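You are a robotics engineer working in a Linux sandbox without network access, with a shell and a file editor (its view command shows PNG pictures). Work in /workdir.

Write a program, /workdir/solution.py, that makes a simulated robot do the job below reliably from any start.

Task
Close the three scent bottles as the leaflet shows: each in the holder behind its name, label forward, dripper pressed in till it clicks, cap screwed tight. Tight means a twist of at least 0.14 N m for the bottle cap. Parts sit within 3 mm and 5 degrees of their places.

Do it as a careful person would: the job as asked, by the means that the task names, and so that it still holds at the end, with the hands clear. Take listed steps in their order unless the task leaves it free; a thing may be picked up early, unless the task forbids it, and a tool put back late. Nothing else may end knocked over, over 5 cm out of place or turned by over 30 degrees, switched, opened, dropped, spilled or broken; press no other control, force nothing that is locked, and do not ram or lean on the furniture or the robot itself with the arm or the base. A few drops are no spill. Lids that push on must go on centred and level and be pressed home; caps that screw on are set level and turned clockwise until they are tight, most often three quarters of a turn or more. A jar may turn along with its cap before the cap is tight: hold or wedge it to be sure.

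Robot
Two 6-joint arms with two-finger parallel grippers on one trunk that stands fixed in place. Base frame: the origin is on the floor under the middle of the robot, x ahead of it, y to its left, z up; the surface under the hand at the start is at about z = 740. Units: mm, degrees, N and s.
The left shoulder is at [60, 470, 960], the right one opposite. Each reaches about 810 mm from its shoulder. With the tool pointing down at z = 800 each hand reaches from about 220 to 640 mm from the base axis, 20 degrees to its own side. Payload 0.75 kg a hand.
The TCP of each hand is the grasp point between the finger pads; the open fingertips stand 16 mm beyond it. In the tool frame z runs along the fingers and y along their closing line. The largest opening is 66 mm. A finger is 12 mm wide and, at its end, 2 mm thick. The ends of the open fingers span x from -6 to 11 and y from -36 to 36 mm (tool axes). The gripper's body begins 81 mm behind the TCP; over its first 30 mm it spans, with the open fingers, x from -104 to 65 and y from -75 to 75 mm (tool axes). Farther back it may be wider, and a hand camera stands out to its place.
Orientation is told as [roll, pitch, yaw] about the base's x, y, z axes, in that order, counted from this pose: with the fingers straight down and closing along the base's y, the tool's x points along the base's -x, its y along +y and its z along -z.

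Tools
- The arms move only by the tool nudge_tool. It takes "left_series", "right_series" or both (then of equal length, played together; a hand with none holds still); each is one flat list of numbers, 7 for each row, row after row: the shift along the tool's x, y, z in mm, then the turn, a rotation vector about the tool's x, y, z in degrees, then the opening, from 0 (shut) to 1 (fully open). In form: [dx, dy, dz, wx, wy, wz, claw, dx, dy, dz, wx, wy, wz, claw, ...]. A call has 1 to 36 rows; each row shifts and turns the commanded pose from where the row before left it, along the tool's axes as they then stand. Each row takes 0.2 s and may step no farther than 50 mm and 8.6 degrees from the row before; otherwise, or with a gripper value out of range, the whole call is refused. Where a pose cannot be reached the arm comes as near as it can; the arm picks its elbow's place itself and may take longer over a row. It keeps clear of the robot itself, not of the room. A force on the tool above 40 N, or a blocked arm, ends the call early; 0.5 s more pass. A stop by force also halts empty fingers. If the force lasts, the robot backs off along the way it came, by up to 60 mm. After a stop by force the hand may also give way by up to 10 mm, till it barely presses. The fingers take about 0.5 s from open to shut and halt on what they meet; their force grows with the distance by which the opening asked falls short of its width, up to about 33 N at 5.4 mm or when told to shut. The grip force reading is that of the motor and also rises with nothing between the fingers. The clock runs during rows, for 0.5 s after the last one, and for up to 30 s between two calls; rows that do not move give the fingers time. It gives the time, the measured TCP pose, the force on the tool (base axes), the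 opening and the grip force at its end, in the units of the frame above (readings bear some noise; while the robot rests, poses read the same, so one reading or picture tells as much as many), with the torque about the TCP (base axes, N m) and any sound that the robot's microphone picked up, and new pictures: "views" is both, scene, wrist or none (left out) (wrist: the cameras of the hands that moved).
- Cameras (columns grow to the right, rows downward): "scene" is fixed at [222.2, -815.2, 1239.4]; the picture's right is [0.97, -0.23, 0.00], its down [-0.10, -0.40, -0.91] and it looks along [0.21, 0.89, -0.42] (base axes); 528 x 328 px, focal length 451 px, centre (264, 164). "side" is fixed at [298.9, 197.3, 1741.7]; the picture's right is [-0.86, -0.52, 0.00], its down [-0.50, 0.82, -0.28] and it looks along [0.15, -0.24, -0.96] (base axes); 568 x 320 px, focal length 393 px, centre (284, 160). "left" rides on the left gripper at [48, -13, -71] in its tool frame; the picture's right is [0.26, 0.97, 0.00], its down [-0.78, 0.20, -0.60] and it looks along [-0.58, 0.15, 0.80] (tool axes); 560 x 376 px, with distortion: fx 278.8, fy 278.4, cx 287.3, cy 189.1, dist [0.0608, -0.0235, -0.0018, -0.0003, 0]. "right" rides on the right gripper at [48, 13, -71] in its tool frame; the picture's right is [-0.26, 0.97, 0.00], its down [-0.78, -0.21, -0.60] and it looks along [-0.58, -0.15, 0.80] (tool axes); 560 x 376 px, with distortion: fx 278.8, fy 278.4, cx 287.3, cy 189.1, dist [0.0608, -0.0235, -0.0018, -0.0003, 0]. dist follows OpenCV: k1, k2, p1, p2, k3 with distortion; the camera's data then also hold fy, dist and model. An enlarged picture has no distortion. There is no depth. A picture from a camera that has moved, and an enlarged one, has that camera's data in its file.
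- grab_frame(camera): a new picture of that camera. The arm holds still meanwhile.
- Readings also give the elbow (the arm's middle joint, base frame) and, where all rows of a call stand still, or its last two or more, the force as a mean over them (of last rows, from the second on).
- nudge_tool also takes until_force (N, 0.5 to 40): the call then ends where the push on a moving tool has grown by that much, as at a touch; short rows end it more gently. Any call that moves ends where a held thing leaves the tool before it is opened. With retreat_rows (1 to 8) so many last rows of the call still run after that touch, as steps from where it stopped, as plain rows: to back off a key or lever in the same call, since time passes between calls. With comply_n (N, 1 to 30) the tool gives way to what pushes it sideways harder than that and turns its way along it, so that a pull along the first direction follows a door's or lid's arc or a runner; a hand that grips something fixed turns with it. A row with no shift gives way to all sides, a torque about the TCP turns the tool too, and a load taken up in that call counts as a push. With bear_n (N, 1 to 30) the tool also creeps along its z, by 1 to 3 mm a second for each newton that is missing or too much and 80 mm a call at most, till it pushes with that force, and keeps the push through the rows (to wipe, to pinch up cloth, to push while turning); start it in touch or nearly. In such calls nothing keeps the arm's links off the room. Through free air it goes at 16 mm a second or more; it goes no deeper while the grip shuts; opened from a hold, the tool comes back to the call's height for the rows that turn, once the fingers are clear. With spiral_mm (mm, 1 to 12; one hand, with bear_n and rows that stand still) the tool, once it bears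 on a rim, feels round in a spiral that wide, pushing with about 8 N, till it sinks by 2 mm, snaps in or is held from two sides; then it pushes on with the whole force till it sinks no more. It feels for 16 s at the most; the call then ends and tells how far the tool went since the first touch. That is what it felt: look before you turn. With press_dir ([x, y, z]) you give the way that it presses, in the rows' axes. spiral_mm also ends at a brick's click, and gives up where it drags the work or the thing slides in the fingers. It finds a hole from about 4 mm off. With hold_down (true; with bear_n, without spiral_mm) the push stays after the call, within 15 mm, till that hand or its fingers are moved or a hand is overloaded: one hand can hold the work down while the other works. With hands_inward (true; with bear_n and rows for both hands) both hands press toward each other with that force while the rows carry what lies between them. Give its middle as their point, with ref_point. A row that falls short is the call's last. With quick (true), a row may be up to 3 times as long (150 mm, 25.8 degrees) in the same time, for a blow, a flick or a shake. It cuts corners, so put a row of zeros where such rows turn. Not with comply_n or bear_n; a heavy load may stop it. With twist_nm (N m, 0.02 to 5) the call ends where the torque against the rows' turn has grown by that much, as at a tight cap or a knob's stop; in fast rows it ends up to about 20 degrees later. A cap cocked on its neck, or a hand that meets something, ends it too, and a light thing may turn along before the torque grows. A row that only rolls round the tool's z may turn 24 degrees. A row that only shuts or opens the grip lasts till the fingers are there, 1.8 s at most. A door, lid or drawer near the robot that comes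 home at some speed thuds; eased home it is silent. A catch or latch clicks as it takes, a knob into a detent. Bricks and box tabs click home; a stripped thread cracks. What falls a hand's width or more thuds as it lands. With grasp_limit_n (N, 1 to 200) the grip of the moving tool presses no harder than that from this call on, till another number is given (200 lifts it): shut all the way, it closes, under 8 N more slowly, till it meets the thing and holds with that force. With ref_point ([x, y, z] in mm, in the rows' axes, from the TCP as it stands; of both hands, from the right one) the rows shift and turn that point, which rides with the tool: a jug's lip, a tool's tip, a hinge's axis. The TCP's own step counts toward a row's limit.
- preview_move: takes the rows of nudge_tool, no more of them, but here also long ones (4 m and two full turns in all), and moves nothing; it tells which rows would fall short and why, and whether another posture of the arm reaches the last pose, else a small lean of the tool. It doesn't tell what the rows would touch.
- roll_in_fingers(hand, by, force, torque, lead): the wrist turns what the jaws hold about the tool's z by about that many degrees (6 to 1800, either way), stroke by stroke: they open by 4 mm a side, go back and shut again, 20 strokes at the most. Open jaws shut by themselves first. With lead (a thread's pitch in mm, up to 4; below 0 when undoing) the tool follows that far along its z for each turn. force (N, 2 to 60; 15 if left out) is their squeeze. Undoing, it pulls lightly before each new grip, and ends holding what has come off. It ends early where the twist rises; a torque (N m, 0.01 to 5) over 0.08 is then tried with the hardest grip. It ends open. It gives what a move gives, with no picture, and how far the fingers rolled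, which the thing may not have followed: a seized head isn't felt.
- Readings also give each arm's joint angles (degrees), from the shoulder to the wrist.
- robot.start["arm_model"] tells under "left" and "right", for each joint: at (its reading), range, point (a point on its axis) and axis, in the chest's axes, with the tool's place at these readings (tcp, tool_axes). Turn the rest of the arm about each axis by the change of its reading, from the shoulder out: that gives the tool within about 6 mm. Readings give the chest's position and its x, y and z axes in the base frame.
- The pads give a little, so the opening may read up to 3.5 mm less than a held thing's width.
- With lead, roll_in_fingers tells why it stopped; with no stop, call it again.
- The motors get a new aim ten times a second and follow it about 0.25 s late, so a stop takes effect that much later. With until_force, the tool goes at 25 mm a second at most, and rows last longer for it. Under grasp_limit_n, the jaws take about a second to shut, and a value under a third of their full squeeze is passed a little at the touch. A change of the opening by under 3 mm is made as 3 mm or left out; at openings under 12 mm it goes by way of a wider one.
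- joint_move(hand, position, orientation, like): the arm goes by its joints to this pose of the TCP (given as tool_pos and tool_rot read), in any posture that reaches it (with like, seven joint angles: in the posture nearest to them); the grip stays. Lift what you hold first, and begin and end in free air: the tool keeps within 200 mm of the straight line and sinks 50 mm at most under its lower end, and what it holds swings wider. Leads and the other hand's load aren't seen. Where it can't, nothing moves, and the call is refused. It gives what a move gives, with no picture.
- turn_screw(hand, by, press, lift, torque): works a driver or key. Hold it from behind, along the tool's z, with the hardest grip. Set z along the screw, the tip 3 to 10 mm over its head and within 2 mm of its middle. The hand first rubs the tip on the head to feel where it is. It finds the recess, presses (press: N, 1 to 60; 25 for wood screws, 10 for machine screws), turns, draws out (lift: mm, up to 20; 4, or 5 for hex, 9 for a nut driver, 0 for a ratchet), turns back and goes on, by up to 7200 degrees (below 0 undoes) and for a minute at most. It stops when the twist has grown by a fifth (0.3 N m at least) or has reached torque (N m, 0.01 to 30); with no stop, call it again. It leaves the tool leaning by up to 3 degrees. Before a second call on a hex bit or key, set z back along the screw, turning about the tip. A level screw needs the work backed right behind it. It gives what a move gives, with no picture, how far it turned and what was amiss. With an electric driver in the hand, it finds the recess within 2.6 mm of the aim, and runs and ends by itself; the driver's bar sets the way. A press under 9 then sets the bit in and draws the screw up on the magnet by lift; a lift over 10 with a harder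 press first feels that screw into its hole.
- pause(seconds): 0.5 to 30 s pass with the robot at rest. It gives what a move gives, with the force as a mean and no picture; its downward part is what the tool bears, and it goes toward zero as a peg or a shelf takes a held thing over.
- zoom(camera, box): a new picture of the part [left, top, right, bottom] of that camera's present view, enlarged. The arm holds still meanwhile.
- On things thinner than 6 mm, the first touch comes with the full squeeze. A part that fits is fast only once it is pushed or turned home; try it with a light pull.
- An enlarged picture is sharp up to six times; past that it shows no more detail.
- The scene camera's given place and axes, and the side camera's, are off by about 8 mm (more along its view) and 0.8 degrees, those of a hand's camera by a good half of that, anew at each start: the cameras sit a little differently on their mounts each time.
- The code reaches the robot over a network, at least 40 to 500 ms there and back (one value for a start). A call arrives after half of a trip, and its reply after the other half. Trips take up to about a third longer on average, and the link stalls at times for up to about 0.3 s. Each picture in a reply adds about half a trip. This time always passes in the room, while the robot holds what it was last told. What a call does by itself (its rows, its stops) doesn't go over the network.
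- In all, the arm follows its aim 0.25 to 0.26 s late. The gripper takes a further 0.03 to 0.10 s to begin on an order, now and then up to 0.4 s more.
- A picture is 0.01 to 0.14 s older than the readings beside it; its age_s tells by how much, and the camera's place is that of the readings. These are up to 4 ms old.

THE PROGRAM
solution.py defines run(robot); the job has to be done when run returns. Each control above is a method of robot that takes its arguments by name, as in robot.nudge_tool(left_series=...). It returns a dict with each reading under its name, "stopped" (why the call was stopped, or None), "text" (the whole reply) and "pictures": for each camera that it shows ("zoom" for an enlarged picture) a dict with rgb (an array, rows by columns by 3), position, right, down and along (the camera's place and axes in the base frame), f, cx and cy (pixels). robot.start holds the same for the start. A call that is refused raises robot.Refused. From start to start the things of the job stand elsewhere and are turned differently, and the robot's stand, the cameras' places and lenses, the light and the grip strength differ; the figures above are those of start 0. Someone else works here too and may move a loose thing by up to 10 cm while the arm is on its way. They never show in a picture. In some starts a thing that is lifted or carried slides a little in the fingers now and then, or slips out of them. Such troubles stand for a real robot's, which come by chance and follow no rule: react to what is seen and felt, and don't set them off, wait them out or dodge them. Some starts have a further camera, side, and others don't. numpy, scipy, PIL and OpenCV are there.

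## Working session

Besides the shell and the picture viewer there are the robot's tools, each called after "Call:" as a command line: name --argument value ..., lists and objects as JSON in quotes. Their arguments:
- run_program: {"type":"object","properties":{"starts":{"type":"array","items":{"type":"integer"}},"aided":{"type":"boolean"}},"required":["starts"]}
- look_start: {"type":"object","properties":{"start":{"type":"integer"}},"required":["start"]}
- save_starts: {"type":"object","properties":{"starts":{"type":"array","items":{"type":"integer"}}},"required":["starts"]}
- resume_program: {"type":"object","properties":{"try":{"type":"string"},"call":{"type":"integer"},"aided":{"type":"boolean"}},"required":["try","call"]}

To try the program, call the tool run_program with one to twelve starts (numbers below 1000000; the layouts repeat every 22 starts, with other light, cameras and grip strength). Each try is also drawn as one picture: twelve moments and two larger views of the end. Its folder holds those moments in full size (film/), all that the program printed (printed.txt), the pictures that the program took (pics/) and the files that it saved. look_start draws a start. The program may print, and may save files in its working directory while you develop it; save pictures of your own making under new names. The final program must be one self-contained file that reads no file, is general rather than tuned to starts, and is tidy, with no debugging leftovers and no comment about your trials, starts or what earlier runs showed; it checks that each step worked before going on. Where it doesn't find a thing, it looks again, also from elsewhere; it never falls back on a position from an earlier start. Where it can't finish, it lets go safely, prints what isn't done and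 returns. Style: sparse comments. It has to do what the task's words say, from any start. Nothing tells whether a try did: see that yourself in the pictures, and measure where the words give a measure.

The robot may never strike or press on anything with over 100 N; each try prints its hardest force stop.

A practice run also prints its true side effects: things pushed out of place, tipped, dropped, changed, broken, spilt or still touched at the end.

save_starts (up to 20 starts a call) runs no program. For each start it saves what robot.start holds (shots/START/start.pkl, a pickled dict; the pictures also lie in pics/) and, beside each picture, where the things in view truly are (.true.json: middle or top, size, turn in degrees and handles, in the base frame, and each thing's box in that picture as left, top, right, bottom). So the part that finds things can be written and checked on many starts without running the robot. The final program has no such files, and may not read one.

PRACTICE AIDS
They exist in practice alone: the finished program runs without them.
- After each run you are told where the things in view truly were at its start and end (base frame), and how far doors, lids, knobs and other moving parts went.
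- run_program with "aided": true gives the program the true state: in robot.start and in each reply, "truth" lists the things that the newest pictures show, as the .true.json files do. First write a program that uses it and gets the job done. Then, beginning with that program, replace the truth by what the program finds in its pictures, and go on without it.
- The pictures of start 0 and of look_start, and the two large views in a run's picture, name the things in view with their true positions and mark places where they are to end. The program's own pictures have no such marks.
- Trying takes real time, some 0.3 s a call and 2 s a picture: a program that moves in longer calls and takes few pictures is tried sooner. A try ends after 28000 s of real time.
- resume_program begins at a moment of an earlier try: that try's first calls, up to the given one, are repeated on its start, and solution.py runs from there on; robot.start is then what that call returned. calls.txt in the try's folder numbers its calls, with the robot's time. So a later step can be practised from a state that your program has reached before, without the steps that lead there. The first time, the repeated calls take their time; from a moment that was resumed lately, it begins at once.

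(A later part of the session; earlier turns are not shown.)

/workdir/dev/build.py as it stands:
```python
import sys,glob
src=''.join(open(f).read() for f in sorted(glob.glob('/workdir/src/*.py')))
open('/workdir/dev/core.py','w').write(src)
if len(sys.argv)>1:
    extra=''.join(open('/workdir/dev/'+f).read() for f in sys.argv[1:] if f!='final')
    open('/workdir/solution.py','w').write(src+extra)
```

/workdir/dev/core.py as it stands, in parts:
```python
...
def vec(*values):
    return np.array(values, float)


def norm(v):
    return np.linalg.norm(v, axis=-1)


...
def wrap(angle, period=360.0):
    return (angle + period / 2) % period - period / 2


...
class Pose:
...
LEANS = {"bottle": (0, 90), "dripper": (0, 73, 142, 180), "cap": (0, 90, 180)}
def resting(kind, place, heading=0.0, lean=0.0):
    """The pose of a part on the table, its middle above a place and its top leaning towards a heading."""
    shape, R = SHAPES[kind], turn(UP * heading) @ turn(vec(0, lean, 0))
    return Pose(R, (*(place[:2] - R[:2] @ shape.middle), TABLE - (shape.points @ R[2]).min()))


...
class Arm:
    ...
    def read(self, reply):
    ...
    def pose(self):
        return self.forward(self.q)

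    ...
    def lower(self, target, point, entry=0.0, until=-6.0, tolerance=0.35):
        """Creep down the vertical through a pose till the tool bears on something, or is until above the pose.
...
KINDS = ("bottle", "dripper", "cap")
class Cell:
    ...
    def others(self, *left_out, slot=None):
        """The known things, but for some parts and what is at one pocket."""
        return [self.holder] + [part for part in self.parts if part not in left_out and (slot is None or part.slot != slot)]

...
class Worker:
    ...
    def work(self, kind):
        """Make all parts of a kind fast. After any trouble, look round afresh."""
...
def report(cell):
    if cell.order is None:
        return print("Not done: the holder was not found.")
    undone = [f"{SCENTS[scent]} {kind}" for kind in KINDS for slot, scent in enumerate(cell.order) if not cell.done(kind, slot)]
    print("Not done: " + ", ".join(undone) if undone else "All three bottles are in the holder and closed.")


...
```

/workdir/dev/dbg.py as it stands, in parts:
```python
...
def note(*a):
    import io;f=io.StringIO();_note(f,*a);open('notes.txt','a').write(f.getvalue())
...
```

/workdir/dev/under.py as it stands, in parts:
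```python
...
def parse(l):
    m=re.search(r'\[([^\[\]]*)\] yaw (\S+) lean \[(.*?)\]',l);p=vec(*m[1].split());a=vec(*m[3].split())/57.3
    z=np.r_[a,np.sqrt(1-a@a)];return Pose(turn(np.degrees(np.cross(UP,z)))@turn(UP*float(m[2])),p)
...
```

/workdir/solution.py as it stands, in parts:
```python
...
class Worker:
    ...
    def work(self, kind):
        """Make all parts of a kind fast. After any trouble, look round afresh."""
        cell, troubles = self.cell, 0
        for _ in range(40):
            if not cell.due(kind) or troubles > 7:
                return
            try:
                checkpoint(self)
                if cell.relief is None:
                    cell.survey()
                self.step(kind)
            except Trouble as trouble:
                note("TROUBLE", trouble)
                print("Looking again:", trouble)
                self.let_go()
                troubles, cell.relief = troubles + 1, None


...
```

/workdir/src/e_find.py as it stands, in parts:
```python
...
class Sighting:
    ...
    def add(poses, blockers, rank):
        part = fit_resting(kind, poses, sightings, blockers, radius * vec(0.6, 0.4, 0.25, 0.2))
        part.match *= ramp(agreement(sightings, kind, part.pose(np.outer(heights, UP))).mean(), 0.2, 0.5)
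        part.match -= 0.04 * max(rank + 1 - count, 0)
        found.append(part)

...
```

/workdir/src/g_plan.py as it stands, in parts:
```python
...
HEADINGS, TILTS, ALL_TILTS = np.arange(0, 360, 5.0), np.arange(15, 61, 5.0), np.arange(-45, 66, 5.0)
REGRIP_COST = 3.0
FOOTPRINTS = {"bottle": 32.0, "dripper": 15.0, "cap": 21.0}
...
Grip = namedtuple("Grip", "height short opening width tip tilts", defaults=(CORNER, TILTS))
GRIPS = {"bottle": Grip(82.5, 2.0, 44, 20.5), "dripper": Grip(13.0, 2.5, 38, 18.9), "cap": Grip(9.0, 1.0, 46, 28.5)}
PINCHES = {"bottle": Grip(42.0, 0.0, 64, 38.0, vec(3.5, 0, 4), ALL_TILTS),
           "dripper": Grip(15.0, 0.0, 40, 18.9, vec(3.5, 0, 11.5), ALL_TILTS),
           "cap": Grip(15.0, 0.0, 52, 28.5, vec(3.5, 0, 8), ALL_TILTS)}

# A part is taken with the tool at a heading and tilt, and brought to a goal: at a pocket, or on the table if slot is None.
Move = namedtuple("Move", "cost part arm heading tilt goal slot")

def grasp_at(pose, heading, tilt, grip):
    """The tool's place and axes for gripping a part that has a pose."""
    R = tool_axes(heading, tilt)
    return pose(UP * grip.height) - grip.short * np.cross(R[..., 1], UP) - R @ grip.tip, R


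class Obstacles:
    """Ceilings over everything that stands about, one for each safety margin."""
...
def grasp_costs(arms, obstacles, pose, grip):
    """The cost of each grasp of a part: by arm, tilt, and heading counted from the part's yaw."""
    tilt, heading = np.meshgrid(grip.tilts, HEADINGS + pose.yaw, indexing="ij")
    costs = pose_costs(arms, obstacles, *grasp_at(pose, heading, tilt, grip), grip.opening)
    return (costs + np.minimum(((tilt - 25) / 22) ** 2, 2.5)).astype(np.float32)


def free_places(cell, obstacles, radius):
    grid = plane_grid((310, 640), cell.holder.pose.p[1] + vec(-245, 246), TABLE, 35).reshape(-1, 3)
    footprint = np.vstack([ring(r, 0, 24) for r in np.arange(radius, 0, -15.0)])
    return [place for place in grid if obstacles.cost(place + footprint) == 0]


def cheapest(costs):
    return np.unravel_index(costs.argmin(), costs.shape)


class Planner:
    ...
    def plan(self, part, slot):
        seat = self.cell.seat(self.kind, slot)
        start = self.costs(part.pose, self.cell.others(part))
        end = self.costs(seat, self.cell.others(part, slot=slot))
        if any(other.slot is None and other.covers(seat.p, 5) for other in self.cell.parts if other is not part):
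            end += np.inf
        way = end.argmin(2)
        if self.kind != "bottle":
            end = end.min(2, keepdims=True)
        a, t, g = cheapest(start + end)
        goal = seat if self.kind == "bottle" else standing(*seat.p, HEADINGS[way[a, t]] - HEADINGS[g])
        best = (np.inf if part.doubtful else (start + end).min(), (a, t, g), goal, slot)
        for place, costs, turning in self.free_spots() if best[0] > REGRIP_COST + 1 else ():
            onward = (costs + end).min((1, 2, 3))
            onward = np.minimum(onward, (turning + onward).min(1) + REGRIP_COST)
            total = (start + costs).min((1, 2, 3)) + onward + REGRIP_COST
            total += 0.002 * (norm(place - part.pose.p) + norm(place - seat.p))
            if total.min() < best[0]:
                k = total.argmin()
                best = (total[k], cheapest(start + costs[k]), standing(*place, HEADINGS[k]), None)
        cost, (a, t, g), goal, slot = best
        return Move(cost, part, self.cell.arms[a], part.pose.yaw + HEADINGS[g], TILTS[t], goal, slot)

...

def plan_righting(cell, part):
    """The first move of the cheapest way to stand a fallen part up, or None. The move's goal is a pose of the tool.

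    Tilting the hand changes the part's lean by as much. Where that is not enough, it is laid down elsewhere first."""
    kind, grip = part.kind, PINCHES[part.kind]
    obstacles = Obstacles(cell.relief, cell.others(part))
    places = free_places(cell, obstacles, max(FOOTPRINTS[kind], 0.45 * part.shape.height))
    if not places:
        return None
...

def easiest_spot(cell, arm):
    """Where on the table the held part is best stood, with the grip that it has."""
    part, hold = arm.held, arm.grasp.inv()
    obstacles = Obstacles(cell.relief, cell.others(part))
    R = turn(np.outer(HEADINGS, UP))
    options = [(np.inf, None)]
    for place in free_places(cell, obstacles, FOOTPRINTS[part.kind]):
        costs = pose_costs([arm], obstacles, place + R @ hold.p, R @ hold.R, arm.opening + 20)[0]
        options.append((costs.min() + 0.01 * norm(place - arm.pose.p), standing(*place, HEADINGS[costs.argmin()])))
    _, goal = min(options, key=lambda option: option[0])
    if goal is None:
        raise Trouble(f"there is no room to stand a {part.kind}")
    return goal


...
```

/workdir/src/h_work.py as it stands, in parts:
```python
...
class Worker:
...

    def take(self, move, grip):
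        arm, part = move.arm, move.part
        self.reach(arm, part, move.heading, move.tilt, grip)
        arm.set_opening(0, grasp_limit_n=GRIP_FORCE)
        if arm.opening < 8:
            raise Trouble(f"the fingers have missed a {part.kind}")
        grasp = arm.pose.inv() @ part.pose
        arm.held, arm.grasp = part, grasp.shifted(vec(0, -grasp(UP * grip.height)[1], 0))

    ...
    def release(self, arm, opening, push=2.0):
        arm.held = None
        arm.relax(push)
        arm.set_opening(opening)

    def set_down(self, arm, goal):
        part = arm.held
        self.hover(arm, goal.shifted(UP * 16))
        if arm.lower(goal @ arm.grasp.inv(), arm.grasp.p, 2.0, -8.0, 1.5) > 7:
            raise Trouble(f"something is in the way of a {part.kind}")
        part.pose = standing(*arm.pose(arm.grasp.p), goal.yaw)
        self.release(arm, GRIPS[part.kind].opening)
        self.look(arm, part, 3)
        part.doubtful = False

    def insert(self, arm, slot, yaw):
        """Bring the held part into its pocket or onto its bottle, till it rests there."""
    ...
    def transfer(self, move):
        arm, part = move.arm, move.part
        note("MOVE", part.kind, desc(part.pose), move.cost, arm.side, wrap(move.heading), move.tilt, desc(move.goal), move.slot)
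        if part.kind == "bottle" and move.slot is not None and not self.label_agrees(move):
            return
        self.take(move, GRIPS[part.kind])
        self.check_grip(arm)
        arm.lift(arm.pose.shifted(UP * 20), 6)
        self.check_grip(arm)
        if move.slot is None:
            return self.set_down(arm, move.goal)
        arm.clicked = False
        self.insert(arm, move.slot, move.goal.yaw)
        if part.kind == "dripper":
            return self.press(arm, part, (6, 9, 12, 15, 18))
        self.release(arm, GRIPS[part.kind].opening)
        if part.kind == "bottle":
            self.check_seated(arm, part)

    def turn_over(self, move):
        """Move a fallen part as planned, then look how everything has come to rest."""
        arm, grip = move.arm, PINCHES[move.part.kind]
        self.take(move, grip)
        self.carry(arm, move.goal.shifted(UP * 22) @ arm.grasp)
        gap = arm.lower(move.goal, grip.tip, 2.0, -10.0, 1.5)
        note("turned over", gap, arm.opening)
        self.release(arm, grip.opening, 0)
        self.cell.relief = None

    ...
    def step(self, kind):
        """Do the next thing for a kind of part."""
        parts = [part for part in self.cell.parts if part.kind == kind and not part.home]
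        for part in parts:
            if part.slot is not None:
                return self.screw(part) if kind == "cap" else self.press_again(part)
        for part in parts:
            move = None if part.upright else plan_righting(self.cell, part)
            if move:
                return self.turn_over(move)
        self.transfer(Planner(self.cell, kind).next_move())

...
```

```bash
cd /workdir && cat dev/ed.py && python3 - <<'E'
import sys; sys.path.insert(0,'dev')
s=open('src/g_plan.py').read()
a=s.index('def plan_righting'); b=s.index('def easiest_spot')
new='''class Righting:
    """Finds the first move of the cheapest way to stand a fallen part up. The move's goal is a pose of the tool.

    Tilting the hand changes the part's lean by as much. Where that is not enough, it is laid down elsewhere first."""

    def __init__(self, cell, part):
        self.arms, self.part = cell.arms, part
        self.obstacles = Obstacles(cell.relief, cell.others(part))
        self.places = free_places(cell, self.obstacles, max(FOOTPRINTS[part.kind], 0.45 * part.shape.height))
        self.leans = np.unique(np.outer((-1, 1), LEANS[part.kind]))
        angles = np.add.outer(self.leans, ALL_TILTS)
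        errors = wrap(np.subtract.outer(angles, angles))
        self.mismatch = np.where(np.abs(errors) < 14, (errors / 4) ** 2, np.inf)

    def costs(self, grip):
        """Grasp costs by lean, place, arm, tilt and heading."""
        kind = self.part.kind
        tables = {lean: [grasp_costs(self.arms, self.obstacles, resting(kind, place, 0, lean), grip) for place in self.places]
                  for lean in LEANS[kind]}
        return np.array([tables[abs(lean)] for lean in self.leans])

    def remaining(self, costs):
        """The cost of what is still to do, by lean, place and heading."""
        to_do = np.where(self.leans == 0, 0, np.inf)[:, None, None] + np.zeros((len(self.places), len(HEADINGS)))
        for _ in range(2):
            ends = (costs + to_do[:, :, None, None]).min((1, 4))
            onward = (self.mismatch[:, None] + ends.swapaxes(0, 1)[:, None]).min((3, 4))
            to_do = np.minimum(to_do, (costs + onward[:, None, :, :, None]).min((2, 3)) + 2 * REGRIP_COST)
            to_do = np.minimum(to_do, np.roll(to_do[::-1], len(HEADINGS) // 2, 2))
        distances = norm(np.array(self.places) - self.part.centre)[:, None]
        return to_do + 0.5 * np.minimum(to_do, 40).mean(2, keepdims=True) + 0.003 * distances

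    def best_move(self, grip, ends):
        """The jaws straighten a part that lies a little askew. A small one can be gripped any way, but is then only moved."""
        part, leans = self.part, self.leans
        start, best_ends = grasp_costs(self.arms, self.obstacles, part.pose, grip), ends.min((1, 4)).swapaxes(0, 1)
        options = []
        for g, heading in enumerate(HEADINGS):
            lean = np.abs(leans - part.pose.lean * (1 if abs(wrap(heading)) < 90 else -1)).argmin()
            askew = abs(wrap(heading, 180)) * part.sided
            total = start[:, :, g, None, None] + self.mismatch[lean] + best_ends[:, None] + min(askew / 6, 4) ** 2
            if askew > 20:
                total[:, :, (np.arange(len(leans)) != lean) | (part.kind == "bottle")] = np.inf
            options.append((total.min(), heading, cheapest(total)))
        cost, heading, (a, t, lean, end_t) = min(options, key=lambda option: option[0])
        s, g = cheapest(ends[lean, :, a, end_t])
        p, R = grasp_at(resting(part.kind, self.places[s], HEADINGS[g], leans[lean]), HEADINGS[g], ALL_TILTS[end_t], grip)
        note("righting", part.kind, part.centre, part.pose.lean, part.pose.yaw, "cost", cost, grip.height, self.arms[a].side, heading, ALL_TILTS[t], "->", self.places[s], HEADINGS[g], ALL_TILTS[end_t], leans[lean])
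        return Move(cost, part, self.arms[a], grip, part.pose.yaw + heading, ALL_TILTS[t], Pose(R, p), None)

    def next_move(self):
        to_do = None
        for grip in PINCHES[self.part.kind] if self.places else ():
            costs = self.costs(grip)
            to_do = self.remaining(costs) if to_do is None else to_do
            move = self.best_move(grip, costs + to_do[:, :, None, None])
            if np.isfinite(move.cost):
                return move
        return None


'''
s=s[:a]+new+s[b:]
s=s.replace('''PINCHES = {"bottle": Grip(42.0, 0.0, 64, 38.0, vec(3.5, 0, 4), ALL_TILTS),
           "dripper": Grip(15.0, 0.0, 40, 18.9, vec(3.5, 0, 11.5), ALL_TILTS),
           "cap": Grip(15.0, 0.0, 52, 28.5, vec(3.5, 0, 8), ALL_TILTS)}''','''PINCHES = {"bottle": [Grip(height, 0.0, opening, 38.0, vec(3.5, 0, 4), ALL_TILTS)
                      for height, opening in ((42, 64), (60, 55), (16, 55))],
           "dripper": [Grip(15.0, 0.0, 40, 18.9, vec(3.5, 0, 11.5), ALL_TILTS)],
           "cap": [Grip(15.0, 0.0, 52, 28.5, vec(3.5, 0, 8), ALL_TILTS)]}''')
s=s.replace('Move = namedtuple("Move", "cost part arm heading tilt goal slot")','Move = namedtuple("Move", "cost part arm grip heading tilt goal slot")')
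s=s.replace('return Move(cost, part, self.cell.arms[a], part.pose.yaw + HEADINGS[g], TILTS[t], goal, slot)','return Move(cost, part, self.cell.arms[a], GRIPS[self.kind], part.pose.yaw + HEADINGS[g], TILTS[t], goal, slot)')
open('src/g_plan.py','w').write(s)
s=open('src/h_work.py').read()
s=s.replace('''    def take(self, move, grip):
        arm, part = move.arm, move.part
''','''    def take(self, move):
        arm, part, grip = move.arm, move.part, move.grip
''')
s=s.replace("self.take(move, GRIPS[part.kind])","self.take(move)")
s=s.replace('''        arm, grip = move.arm, PINCHES[move.part.kind]
        self.take(move, grip)
''','''        arm, grip = move.arm, move.grip
        self.take(move)
''')
s=s.replace('''        gap = arm.lower(move.goal, grip.tip, 2.0, -10.0, 1.5)
        note("turned over", gap, arm.opening)
''','''        arm.lower(move.goal, grip.tip, 2.0, -10.0, 1.5)
''')
s=s.replace('''        self.release(arm, GRIPS[part.kind].opening)
        if part.kind == "bottle":''','''        self.release(arm, move.grip.opening)
        if part.kind == "bottle":''')
s=s.replace("plan_righting(self.cell, part)","Righting(self.cell, part).next_move()")
open('src/h_work.py','w').write(s)
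E
cat dev/res.py dev/r1.py
```

```text
def sub(path, old, new, n=1):
    s=open(path).read(); assert s.count(old)>=1, (path, old); assert n!=1 or s.count(old)==1,(path,old,s.count(old))
    open(path,'w').write(s.replace(old,new))
def between(path, a, b, new):
    s=open(path).read(); i=s.index(a); j=s.index(b,i) if b else len(s)
    open(path,'w').write(s[:i]+new+s[j:])
def run(robot):
    robot=Tap(robot);w=restore(robot,STATE)
    for a in w.cell.arms: a.__dict__.setdefault('clicked',False)
    try: BODY(w)
    except Exception: print(traceback.format_exc()[-900:])
    print('end',CLOCK);save(kept=KEPT)
STATE='/workdir/runs/023_start99/state135.pkl'
def BODY(w):
    for kind in KINDS[:2]: w.work(kind)
    report(w.cell)
```

```bash
cd /workdir && cat > dev/r1.py <<'E'
STATE='/workdir/runs/025_start115/state466.pkl'
def BODY(w):
    for kind in KINDS[:1]: w.work(kind)
    report(w.cell)
E
python3 dev/build.py dbg.py res.py r1.py; sed -n 464,468p runs/025_start115/calls.txt | cut -c1-150
```

```text
464 670.4 s joint_move
465 671.2 s nudge_tool
466 672.4 s nudge_tool
467 677.7 s nudge_tool
468 679.8 s nudge_tool
```

Call:
resume_program --try "025_start115" --call 466 --aided true

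```text
start 115: the program ran to its end; ended at 1301 s after 359 calls; force stops 0; side effects: none; picture: runs/026_start115/film.png
truly, at the start (base frame, mm): spearmint scent bottle middle [424.0, 8.0, 788.0], turned -71.0 degrees; eucalyptus scent bottle middle [557.0, 208.0, 788.0], turned 138.0 degrees; rosemary scent bottle middle [438.0, 82.0, 788.0], turned -116.0 degrees; dripper middle [405.0, -77.0, 752.0], turned -70.0 degrees; bottle cap middle [468.0, -279.0, 755.0], turned 138.0 degrees; dripper middle [455.0, -137.0, 752.0], turned 109.0 degrees; bottle cap middle [518.0, -223.0, 755.0], turned 95.0 degrees; dripper middle [348.0, -122.0, 752.0], turned -144.0 degrees; bottle cap middle [586.0, -191.0, 755.0], turned 110.0 degrees; foot cup middle [448.0, -410.0, 752.0], turned -86.0 degrees; square tube middle [618.0, -330.0, 790.0], turned -87.0 degrees; pattern screen middle [543.0, -395.0, 750.0], turned -96.0 degrees; notched rail middle [423.0, 355.0, 750.0], turned -90.0 degrees; notched rail middle [475.0, 355.0, 750.0], turned -90.0 degrees; guide lid middle [448.0, -640.0, 748.0], turned -95.0 degrees
truly, at the end (base frame, mm): spearmint scent bottle middle [538.0, 42.0, 796.0], turned -89.0 degrees; eucalyptus scent bottle middle [538.0, -30.0, 796.0], turned -89.0 degrees; rosemary scent bottle middle [538.0, -102.0, 796.0], turned -90.0 degrees; dripper middle [405.0, -77.0, 752.0], turned -70.0 degrees; bottle cap middle [468.0, -279.0, 755.0], turned 138.0 degrees; dripper middle [455.0, -137.0, 752.0], turned 109.0 degrees; bottle cap middle [518.0, -223.0, 755.0], turned 95.0 degrees; dripper middle [348.0, -122.0, 752.0], turned -144.0 degrees; bottle cap middle [586.0, -191.0, 755.0], turned 110.0 degrees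; scent bottle leaflet middle [804.0, -28.0, 873.0], turned -86.0 degrees; notched rail middle [423.0, 355.0, 750.0], turned -90.0 degrees; light slat middle [448.0, 478.0, 749.0], turned 0.0 degrees; notched rail middle [475.0, 355.0, 750.0], turned -90.0 degrees; light slat middle [448.0, 526.0, 749.0], turned 0.0 degrees; dark slat middle [448.0, 574.0, 749.0], turned 0.0 degrees; square tube middle [618.0, -330.0, 790.0], turned -87.0 degrees
Looking again: the right arm was stopped: stopped in row 7 (right hand): the held thing left the tool; the commanded pose is now the measured one
Not done: spearmint dripper, eucalyptus dripper, rosemary dripper, spearmint cap, eucalyptus cap, rosemary cap
end [1301.2, 825]
```

```bash
cd /workdir && mkdir -p bak/v026 && cp src/* bak/v026/ && cut -c1-220 runs/026_start115/notes.txt | grep -v "settled\|lower" | head -90
```

```text
[672s #466] CHECKPOINT
[742s #510] seat bottle [538.37 -30.81 747.4 ] yaw 0.12 lean [0. 0.] 0.18 0.24
[742s #510] bottle [457.  87.]0:0.28! [ 529. -393.]0:0.09! [482.  99.]90:0.79 [ 524. -395.]90:0.09! [482.  99.]90:0.71!
[771s #519] inspect bottle [482.41  98.83 757.76] 90.0 26.18 0.76 397
[771s #519] seat dripper [537.83  41.4  827.21] yaw 0.00 lean [0. 0.] 0.83 0.0
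[771s #519] seat dripper [ 538.77 -102.26  827.62] yaw 0.00 lean [0. 0.] 0.88 0.0
[771s #519] dripper [407. -78.]0:0.90 [ 350. -123.]0:0.83 [ 457. -138.]0:0.81 [ 734. -233.]0:0.24! [ 537. -468.]0:0.37 [ 604. -347.]0:0.08! [647. 402.]0:0.19!
[771s #519] cap [ 470. -280.]0:0.95 [ 520. -223.]0:0.97 [ 588. -191.]0:0.99 [ 569. -517.]0:0.17! [ 513. -509.]0:0.14! [ 542. -489.]0:0.10!
[771s #519] righting bottle [482.41  98.83 757.76] 90.0 26.18 cost inf 42 left 0.0 -45.0 -> [ 310.   -275.54  740.  ] 0.0 -45.0 -90
[771s #519] righting bottle [482.41  98.83 757.76] 90.0 26.18 cost inf 60 left 0.0 -45.0 -> [ 310.   -275.54  740.  ] 0.0 -45.0 -90
[771s #519] righting bottle [482.41  98.83 757.76] 90.0 26.18 cost 17.16 16 left 0.0 20.0 -> [380.   109.46 740.  ] 270.0 20.0 90
[802s #523] look bottle [439.69  78.86 757.71] yaw 26.47 lean [51.29 25.54] moved [ 0.35  1.2  -0.05] 0.85 143
[807s #526] look bottle [439.27  78.91 758.48] yaw 26.46 lean [51.3  25.53] moved [-0.41  0.06  0.76] 0.79 127
[811s #530] look bottle [439.16  78.22 759.02] yaw 27.08 lean [51.02 26.08] moved [-0.11 -0.69  0.54] 0.8 126
[840s #548] CHECKPOINT
[912s #594] seat bottle [539.05 -31.04 747.28] yaw 0.12 lean [0. 0.] 0.14 0.24
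[912s #594] bottle [375. 130.]0:0.20! [376.  91.]0:0.14! [ 530. -392.]0:0.10! [382. 107.]90:0.86 [382. 107.]90:0.82! [ 531. -428.]90:0.02!
[946s #604] inspect bottle [382.3  106.6  755.66] 90.0 -90.41 0.84 390
[946s #604] seat dripper [537.94  41.37 827.25] yaw 0.00 lean [0. 0.] 0.8 0.0
[946s #604] seat dripper [ 537.68 -103.08  829.86] yaw 0.00 lean [0. 0.] 0.64 0.0
[946s #604] dripper [407. -78.]0:0.91 [ 350. -123.]0:0.81 [ 457. -138.]0:0.82 [ 734. -232.]0:0.19! [ 537. -467.]0:0.35 [646. 401.]0:0.18! [ 604. -348.]0:0.12!
[946s #604] cap [ 470. -280.]0:0.93 [ 520. -223.]0:0.97 [ 588. -191.]0:0.97 [ 569. -519.]0:0.19! [ 512. -510.]0:0.12! [ 540. -487.]0:0.13!
[946s #604] righting bottle [382.3  106.6  755.66] 90.0 -90.41 cost 3.73 42 right 180.0 45.0 -> [345.   109.46 740.  ] 280.0 -45.0 0
[972s #609] look bottle [382.13 155.13 756.93] yaw -90.61 lean [ -0.61 -57.3 ] moved [-0.52  0.54  1.27] 1.0 59
[977s #612] look bottle [383.52 154.13 757.37] yaw -91.45 lean [ -1.45 -57.28] moved [ 1.39 -1.01  0.44] 0.73 95
[981s #616] look bottle [382.42 154.11 757.09] yaw -90.47 lean [ -0.47 -57.3 ] moved [-1.1  -0.02 -0.28] 0.82 137
[1016s #641] CHECKPOINT
[1094s #688] seat bottle [538.49 -31.22 747.77] yaw 0.12 lean [0. 0.] 0.19 0.25
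[1094s #688] bottle [344. 109.]0:0.72 [ 529. -393.]0:0.09!
[1109s #697] inspect bottle [344.69 109.19 783.42] 0.0 9.85 0.93 402
[1109s #697] seat dripper [537.8   41.42 827.32] yaw 0.00 lean [0. 0.] 0.86 0.0
[1109s #697] seat dripper [ 538.69 -102.19  827.58] yaw 0.00 lean [0. 0.] 0.83 0.0
[1109s #697] dripper [407. -78.]0:0.91 [ 350. -123.]0:0.83 [ 457. -138.]0:0.80 [ 735. -232.]0:0.23! [ 536. -467.]0:0.36 [ 604. -348.]0:0.12! [635. 402.]0:0.18!
[1109s #697] cap [ 470. -280.]0:0.95 [ 520. -223.]0:0.99 [ 588. -191.]0:1.00 [ 569. -525.]0:0.21! [ 512. -505.]0:0.17! [ 541. -486.]0:0.20!
[1109s #697] label [0.65 0.   0.   0.  ] [0.07 0.62 0.05 0.35] [0.65 0.22]
[1109s #697] MOVE bottle [344.69 109.19 735.42] yaw 9.85 lean [0. 0.] 0.8 right 54.85 30.0 [539.26 -30.54 748.5 ] yaw 0.12 lean [0. 0.] 1
[1124s #701] look bottle [344.3  110.1  736.45] yaw 9.85 lean [0. 0.] moved [-0.4   0.9   1.03] 0.83 193
[1127s #703] label [0.93 0.   0.   0.  ] [0.56 0.79 0.05 0.35] [1.18 0.54]
[1132s #707] look bottle [343.71 109.47 736.98] yaw 10.03 lean [0. 0.] moved [-0.59 -0.62  0.53] 0.98 111
[1135s #710] look bottle [343.77 109.26 736.96] yaw 9.10 lean [0. 0.] moved [ 0.06 -0.22 -0.03] 0.92 151
[1138s #713] grip bottle [343.27 109.61 736.83] yaw 9.57 lean [-0.17  0.3 ] slid [ 0.5  -0.35 -0.13] 0.96 124 20.2 33.1
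[1140s #714] TEXT nudge_tool ['stopped in row 7 (right hand): the held thing left the tool; the commanded pose is now the measured one']
[1140s #714] TROUBLE the right arm was stopped: stopped in row 7 (right hand): the held thing left the tool; the commanded pose is now the measured one
[1146s #719] CHECKPOINT
[1218s #765] seat bottle [538.29 -31.09 747.62] yaw 0.12 lean [0. 0.] 0.2 0.26
[1218s #765] bottle [342. 112.]0:0.66 [ 529. -393.]0:0.10! [376. 119.]90:0.13! [ 523. -395.]90:0.09!
[1218s #765] seat dripper [537.82  41.29 827.33] yaw 0.00 lean [0. 0.] 0.83 0.0
[1218s #765] seat dripper [ 538.44 -102.87  828.63] yaw 0.00 lean [0. 0.] 0.77 0.0
[1218s #765] dripper [407. -78.]0:0.90 [ 350. -123.]0:0.78 [ 457. -138.]0:0.81 [ 734. -233.]0:0.21! [ 536. -468.]0:0.35 [ 604. -348.]0:0.13! [646. 402.]0:0.19!
[1218s #765] cap [ 469. -280.]0:0.94 [ 520. -223.]0:0.99 [ 588. -191.]0:0.96 [ 555. -516.]0:0.18! [ 512. -509.]0:0.12! [ 540. -485.]0:0.11!
[1218s #765] label [0.65 0.   0.   0.  ] [0.07 0.65 0.06 0.35] [0.68 0.22]
[1218s #765] MOVE bottle [342.26 111.57 738.67] yaw 6.81 lean [0. 0.] 0.81 right 71.81 30.0 [539.26 -30.54 748.5 ] yaw 0.12 lean [0. 0.] 1
[1244s #769] look bottle [342.83 112.86 736.31] yaw 6.54 lean [0. 0.] moved [ 0.57  1.29 -2.37] 0.85 194
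[1247s #771] label [0.87 0.   0.   0.  ] [0.26 1.08 0.06 0.35] [0.94 0.37]
[1252s #775] look bottle [342.61 112.04 736.66] yaw 7.20 lean [0. 0.] moved [-0.22 -0.82  0.36] 0.98 105
[1256s #778] look bottle [342.32 111.63 737.07] yaw 6.45 lean [0. 0.] moved [-0.3  -0.41  0.41] 0.9 132
[1258s #781] grip bottle [342.6  111.46 736.91] yaw 6.39 lean [-0.26  0.43] slid [ 0.69 -0.41 -0.16] 0.96 99 20.3 33.2
[1260s #782] short [-0.98  1.6   7.05]
[1262s #785] grip bottle [342.78 110.46 757.86] yaw 6.01 lean [0.2  0.89] slid [-0.01 -0.16  0.01] 0.99 99 20.3 33.5
[1264s #786] short [-1.   -0.64  4.11]
[1272s #790] grip bottle [540.14 -30.41 788.17] yaw 0.01 lean [ 0.14 -0.34] slid [-0.25  0.17  0.02] 0.94 99 20.3 33.1
[1279s #799] grip bottle [538.88 -30.47 775.24] yaw -0.19 lean [-0.   -0.41] slid [-0.    0.06  0.03] 0.92 99 20.3 33.0
[1297s #821] inserted bottle -0.73 False
[1301s #825] look bottle [538.28 -31.26 747.96] yaw 1.07 lean [0. 0.] moved [-0.98 -0.72  0.2 ] 0.87 130
[1301s #825] seated [-0.98 -0.72 -0.54] yaw 0.95 lean [0. 0.]
```

```bash
cd /workdir && grep -H "TROUBLE" runs/02[0134]_start*/notes.txt | cut -c1-170; cat dev/jump.py
```

```text
runs/020_start47/notes.txt:[1333s #1121] TROUBLE the right arm was stopped: stopped in row 10 (right hand): the force on the tool passed its limit at 40 N (the readings a
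runs/020_start48/notes.txt:[1495s #1127] TROUBLE a cap would not go in
runs/020_start49/notes.txt:[1137s #827] TROUBLE the right arm was stopped: stopped in row 1 (right hand): the force on the tool passed its limit at 45 N (the readings are
runs/020_start49/notes.txt:[1932s #1286] TROUBLE the left arm was stopped: stopped in row 1 (left hand): the force on the tool passed its limit at 41 N (the readings are 
runs/020_start50/notes.txt:[429s #345] TROUBLE a bottle would not go in
runs/020_start51/notes.txt:[201s #163] TROUBLE a bottle has shifted in the fingers
runs/020_start52/notes.txt:[950s #696] TROUBLE a cap is not where it was
runs/020_start53/notes.txt:[346s #258] TROUBLE the left arm was stopped: stopped in row 16 (left hand): the held thing left the tool; the commanded pose is now the measur
runs/020_start53/notes.txt:[752s #584] TROUBLE a dripper would not go in
runs/020_start53/notes.txt:[963s #750] TROUBLE a dripper would not go in
runs/020_start53/notes.txt:[1188s #932] TROUBLE a dripper would not go in
runs/021_start67/notes.txt:[478s #349] TROUBLE a dripper is not where it was
runs/021_start69/notes.txt:[427s #372] TROUBLE a dripper is not where it was
runs/023_start99/notes.txt:[170s #130] TROUBLE the right arm was stopped: stopped in row 15 (right hand): the held thing left the tool; the commanded pose is now the meas
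runs/023_start99/notes.txt:[368s #282] TROUBLE no bottle was found within reach
runs/023_start99/notes.txt:[445s #331] TROUBLE no bottle was found within reach
runs/023_start99/notes.txt:[522s #377] TROUBLE no bottle was found within reach
runs/023_start99/notes.txt:[599s #423] TROUBLE no bottle was found within reach
runs/023_start99/notes.txt:[676s #469] TROUBLE no bottle was found within reach
runs/023_start99/notes.txt:[752s #515] TROUBLE no bottle was found within reach
runs/023_start99/notes.txt:[829s #561] TROUBLE no bottle was found within reach
runs/023_start99/notes.txt:[905s #607] TROUBLE no bottle was found within reach
runs/023_start99/notes.txt:[982s #653] TROUBLE no bottle was found within reach
runs/023_start99/notes.txt:[1059s #699] TROUBLE no bottle was found within reach
import sys,glob,re,numpy as np
for r in sys.argv[1:]:
    out={}
    for run in sorted(glob.glob(f'/workdir/runs/{r}_start*')):
        kind=None
        for l in open(run+'/notes.txt'):
            if '] MOVE' in l: kind=l.split()[3]
            if '] lower' in l and kind:
                T=np.array([[float(x) for x in re.split('[,/]',t)] for t in l.split()[3:]])
                if len(T)<3: continue
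                d=-np.diff(T[:,2]);e={'bottle':21.5,'dripper':12,'cap':13.5}[kind]
                o=out.setdefault(kind,[[],[],[],[]]);o[0]+=list(d);o[1].append(len(T))
                if T[0,2]>e-1 and T[-1,2]<e-3:
                    i=np.argmax(T[:,2]<e);o[2].append(max(np.hypot(*T[i,:2]),np.hypot(*T[max(i-1,0),:2])))
                o[3].append(T[0,2]<e+1.5 and T[-1,2]<e-3)
    for k,(d,n,x,low) in out.items():
        d=np.array(d);print(r,k,'steps>4.5: %.3f >6: %.3f max %.1f'%((d>4.5).mean(),(d>6).mean(),d.max()),'len %.1f'%np.mean(n),'entry err',np.percentile(x,[50,80,100]).round(2),'started low',sum(low),len(x))
```

```bash
cd /workdir && cat > dev/final.py <<'E'
import ast,glob,re,sys,builtins
src='\n\n'.join(open(f).read().strip('\n')+'\n' for f in sorted(glob.glob('/workdir/src/*.py')))
tree=ast.parse(src);drop=set()
for n in ast.walk(tree):
    if isinstance(n,ast.Expr) and isinstance(n.value,ast.Call) and getattr(n.value.func,'id',None) in('note','shot','trace','keep','checkpoint'):
        drop|=set(range(n.lineno,n.end_lineno+1))
out='\n'.join(l for i,l in enumerate(src.split('\n'),1) if i not in drop)
out=re.sub(r'\n{4,}','\n\n\n',out).rstrip('\n')+'\n'
tree=ast.parse(out)
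loads={n.id for n in ast.walk(tree) if isinstance(n,ast.Name) and isinstance(n.ctx,ast.Load)}
attrs={n.attr for n in ast.walk(tree) if isinstance(n,ast.Attribute) and isinstance(n.ctx,ast.Load)}
defined=set(dir(builtins))
for n in ast.walk(tree):
    if isinstance(n,(ast.FunctionDef,ast.ClassDef)):
        defined.add(n.name)
        if n.name not in loads|attrs and not n.name.startswith('__') and n.name!='run': print('unused def',n.name)
    if isinstance(n,ast.Name) and isinstance(n.ctx,ast.Store):
        defined.add(n.id)
        if n.id not in loads and n.id!='_': print('unused name',n.id,n.lineno)
    if isinstance(n,ast.arg): defined.add(n.arg)
    if isinstance(n,ast.ExceptHandler) and n.name: defined.add(n.name)
    if isinstance(n,ast.alias):
        nm=n.asname or n.name;defined.add(nm)
        if nm not in loads: print('unused import',nm)
    if isinstance(n,ast.Attribute) and isinstance(n.ctx,ast.Store) and n.attr not in attrs: print('unused attr',n.attr,n.lineno)
    if isinstance(n,ast.FunctionDef):
        L={m.id for m in ast.walk(n) if isinstance(m,ast.Name) and isinstance(m.ctx,ast.Load)}
        for m in ast.walk(n):
            nm=m.id if isinstance(m,ast.Name) and isinstance(m.ctx,ast.Store) else m.arg if isinstance(m,ast.arg) else None
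            if nm and nm not in L and nm not in('_','self'): print('unused local',n.name,nm)
print('undefined',loads-defined)
lines=out.split('\n');print(len(lines),'lines;',sum(len(l)>120 for l in lines),'over 120')
if '-l' in sys.argv:
    for i,l in enumerate(lines,1):
        if len(l)>120: print(i,len(l),l)
open('/workdir/dev/final_out.py','w').write(out)
if '-w' in sys.argv: open('/workdir/solution.py','w').write(out)
E
python3 dev/final.py -l
```

```text
unused name STEP 1118
unused name BASE_FRONT 1119
unused name BASE_TOP 1119
unused name MARGINS 1345
unused name COSTS 1345
undefined set()
1922 lines; 23 over 120
178 123 DRIPPER = Shape([lathe((6.2, 0), (7.2, 1.5), (7.2, 12)), lathe((10.4, 12), (10.4, 18)), lathe((4.1, 18), (2.8, 24))], PALE)
345 121                 dense = polygon[:, None] + np.linspace(0, 1, 8)[:-1, None] * (np.roll(polygon, -1, 0) - polygon)[:, None]
587 125         told = Pose(Rotation.from_euler("xyz", angles, degrees=True).as_matrix() @ TOOL_DOWN, reply[self.side + "_tool_pos"])
706 122             if norm(shift[:2]) < level * allowed and abs(shift[2]) < height * allowed and norm(twist) < degrees * allowed:
993 121     score = ndimage.gaussian_filter(share, 0.3 * radius / step) - 0.8 * ndimage.gaussian_filter(share, 2 * radius / step)
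1109 123             if outward * unit(view.pose.p - cap.pose(UP * end)) @ cap.pose.R[:, 2] > 0.2 and min(a.mean(), b.mean()) > 0.6:
1128 125             values, shown = sighting.pick(sighting.classes["table"], points, sighting.clear * ~sighting.view.mask(solids, 4))
1130 127         bare = sum((values * shown)[..., 0] for values, shown in votes) > 0.5 * sum(shown[..., 0] for _, shown in votes) - 0.01
1175 121         """The reachable tool pose at this height that comes nearest to showing the target behind a point of the tool."""
1204 124         return [self.holder] + [part for part in self.parts if part not in left_out and (slot is None or part.slot != slot)]
1285 123         """Note the parts of a kind that the pictures show. If things were known before, those that moved are inspected."""
1333 123 # A part is taken with the tool at a heading and tilt, and brought to a goal: at a pocket, or on the table if slot is None.
1352 124             cv2.fillConvexPoly(patch, cv2.convexHull(self.cells(solid)[:, ::-1].astype(np.int32)), float(solid[:, 2].max()))
1354 123         discs = [cv2.getStructuringElement(cv2.MORPH_ELLIPSE, (2 * round(m / relief.STEP) + 1,) * 2) for m in self.MARGINS]
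1442 131         moves = {(part, slot): self.plan(part, slot) for part in loose for slot in slots if part.scent in (None, cell.order[slot])}
1443 122         shares = [[moves[pair] for pair in zip(loose, order) if pair in moves] for order in itertools.permutations(slots)]
1468 126         tables = {lean: [grasp_costs(self.arms, self.obstacles, resting(kind, place, 0, lean), grip) for place in self.places]
1484 126         """The jaws straighten a part that lies a little askew. A small one can be gripped any way, but is then only moved."""
1497 122         p, R = grasp_at(resting(part.kind, self.places[s], HEADINGS[g], leans[lean]), HEADINGS[g], ALL_TILTS[end_t], grip)
1544 134     return [standing(*[np.interp(s * lengths[-1], lengths, c) for c in corners.T], start.yaw + turning * s) for s in np.r_[0, shares]]
1696 125         way = [arm.pulled_in(pose @ hold, 599) for pose in carry_way(arm, obstacles, start, goal, last - first, arm.opening)]
1814 121             angles = angle + (3 if careful else 15 if not low else 8 if twist < 0.08 else 4) * vec(0.2, 0.4, 0.6, 0.8, 1)
1905 128     undone = [f"{SCENTS[scent]} {kind}" for kind in KINDS for slot, scent in enumerate(cell.order) if not cell.done(kind, slot)]
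```

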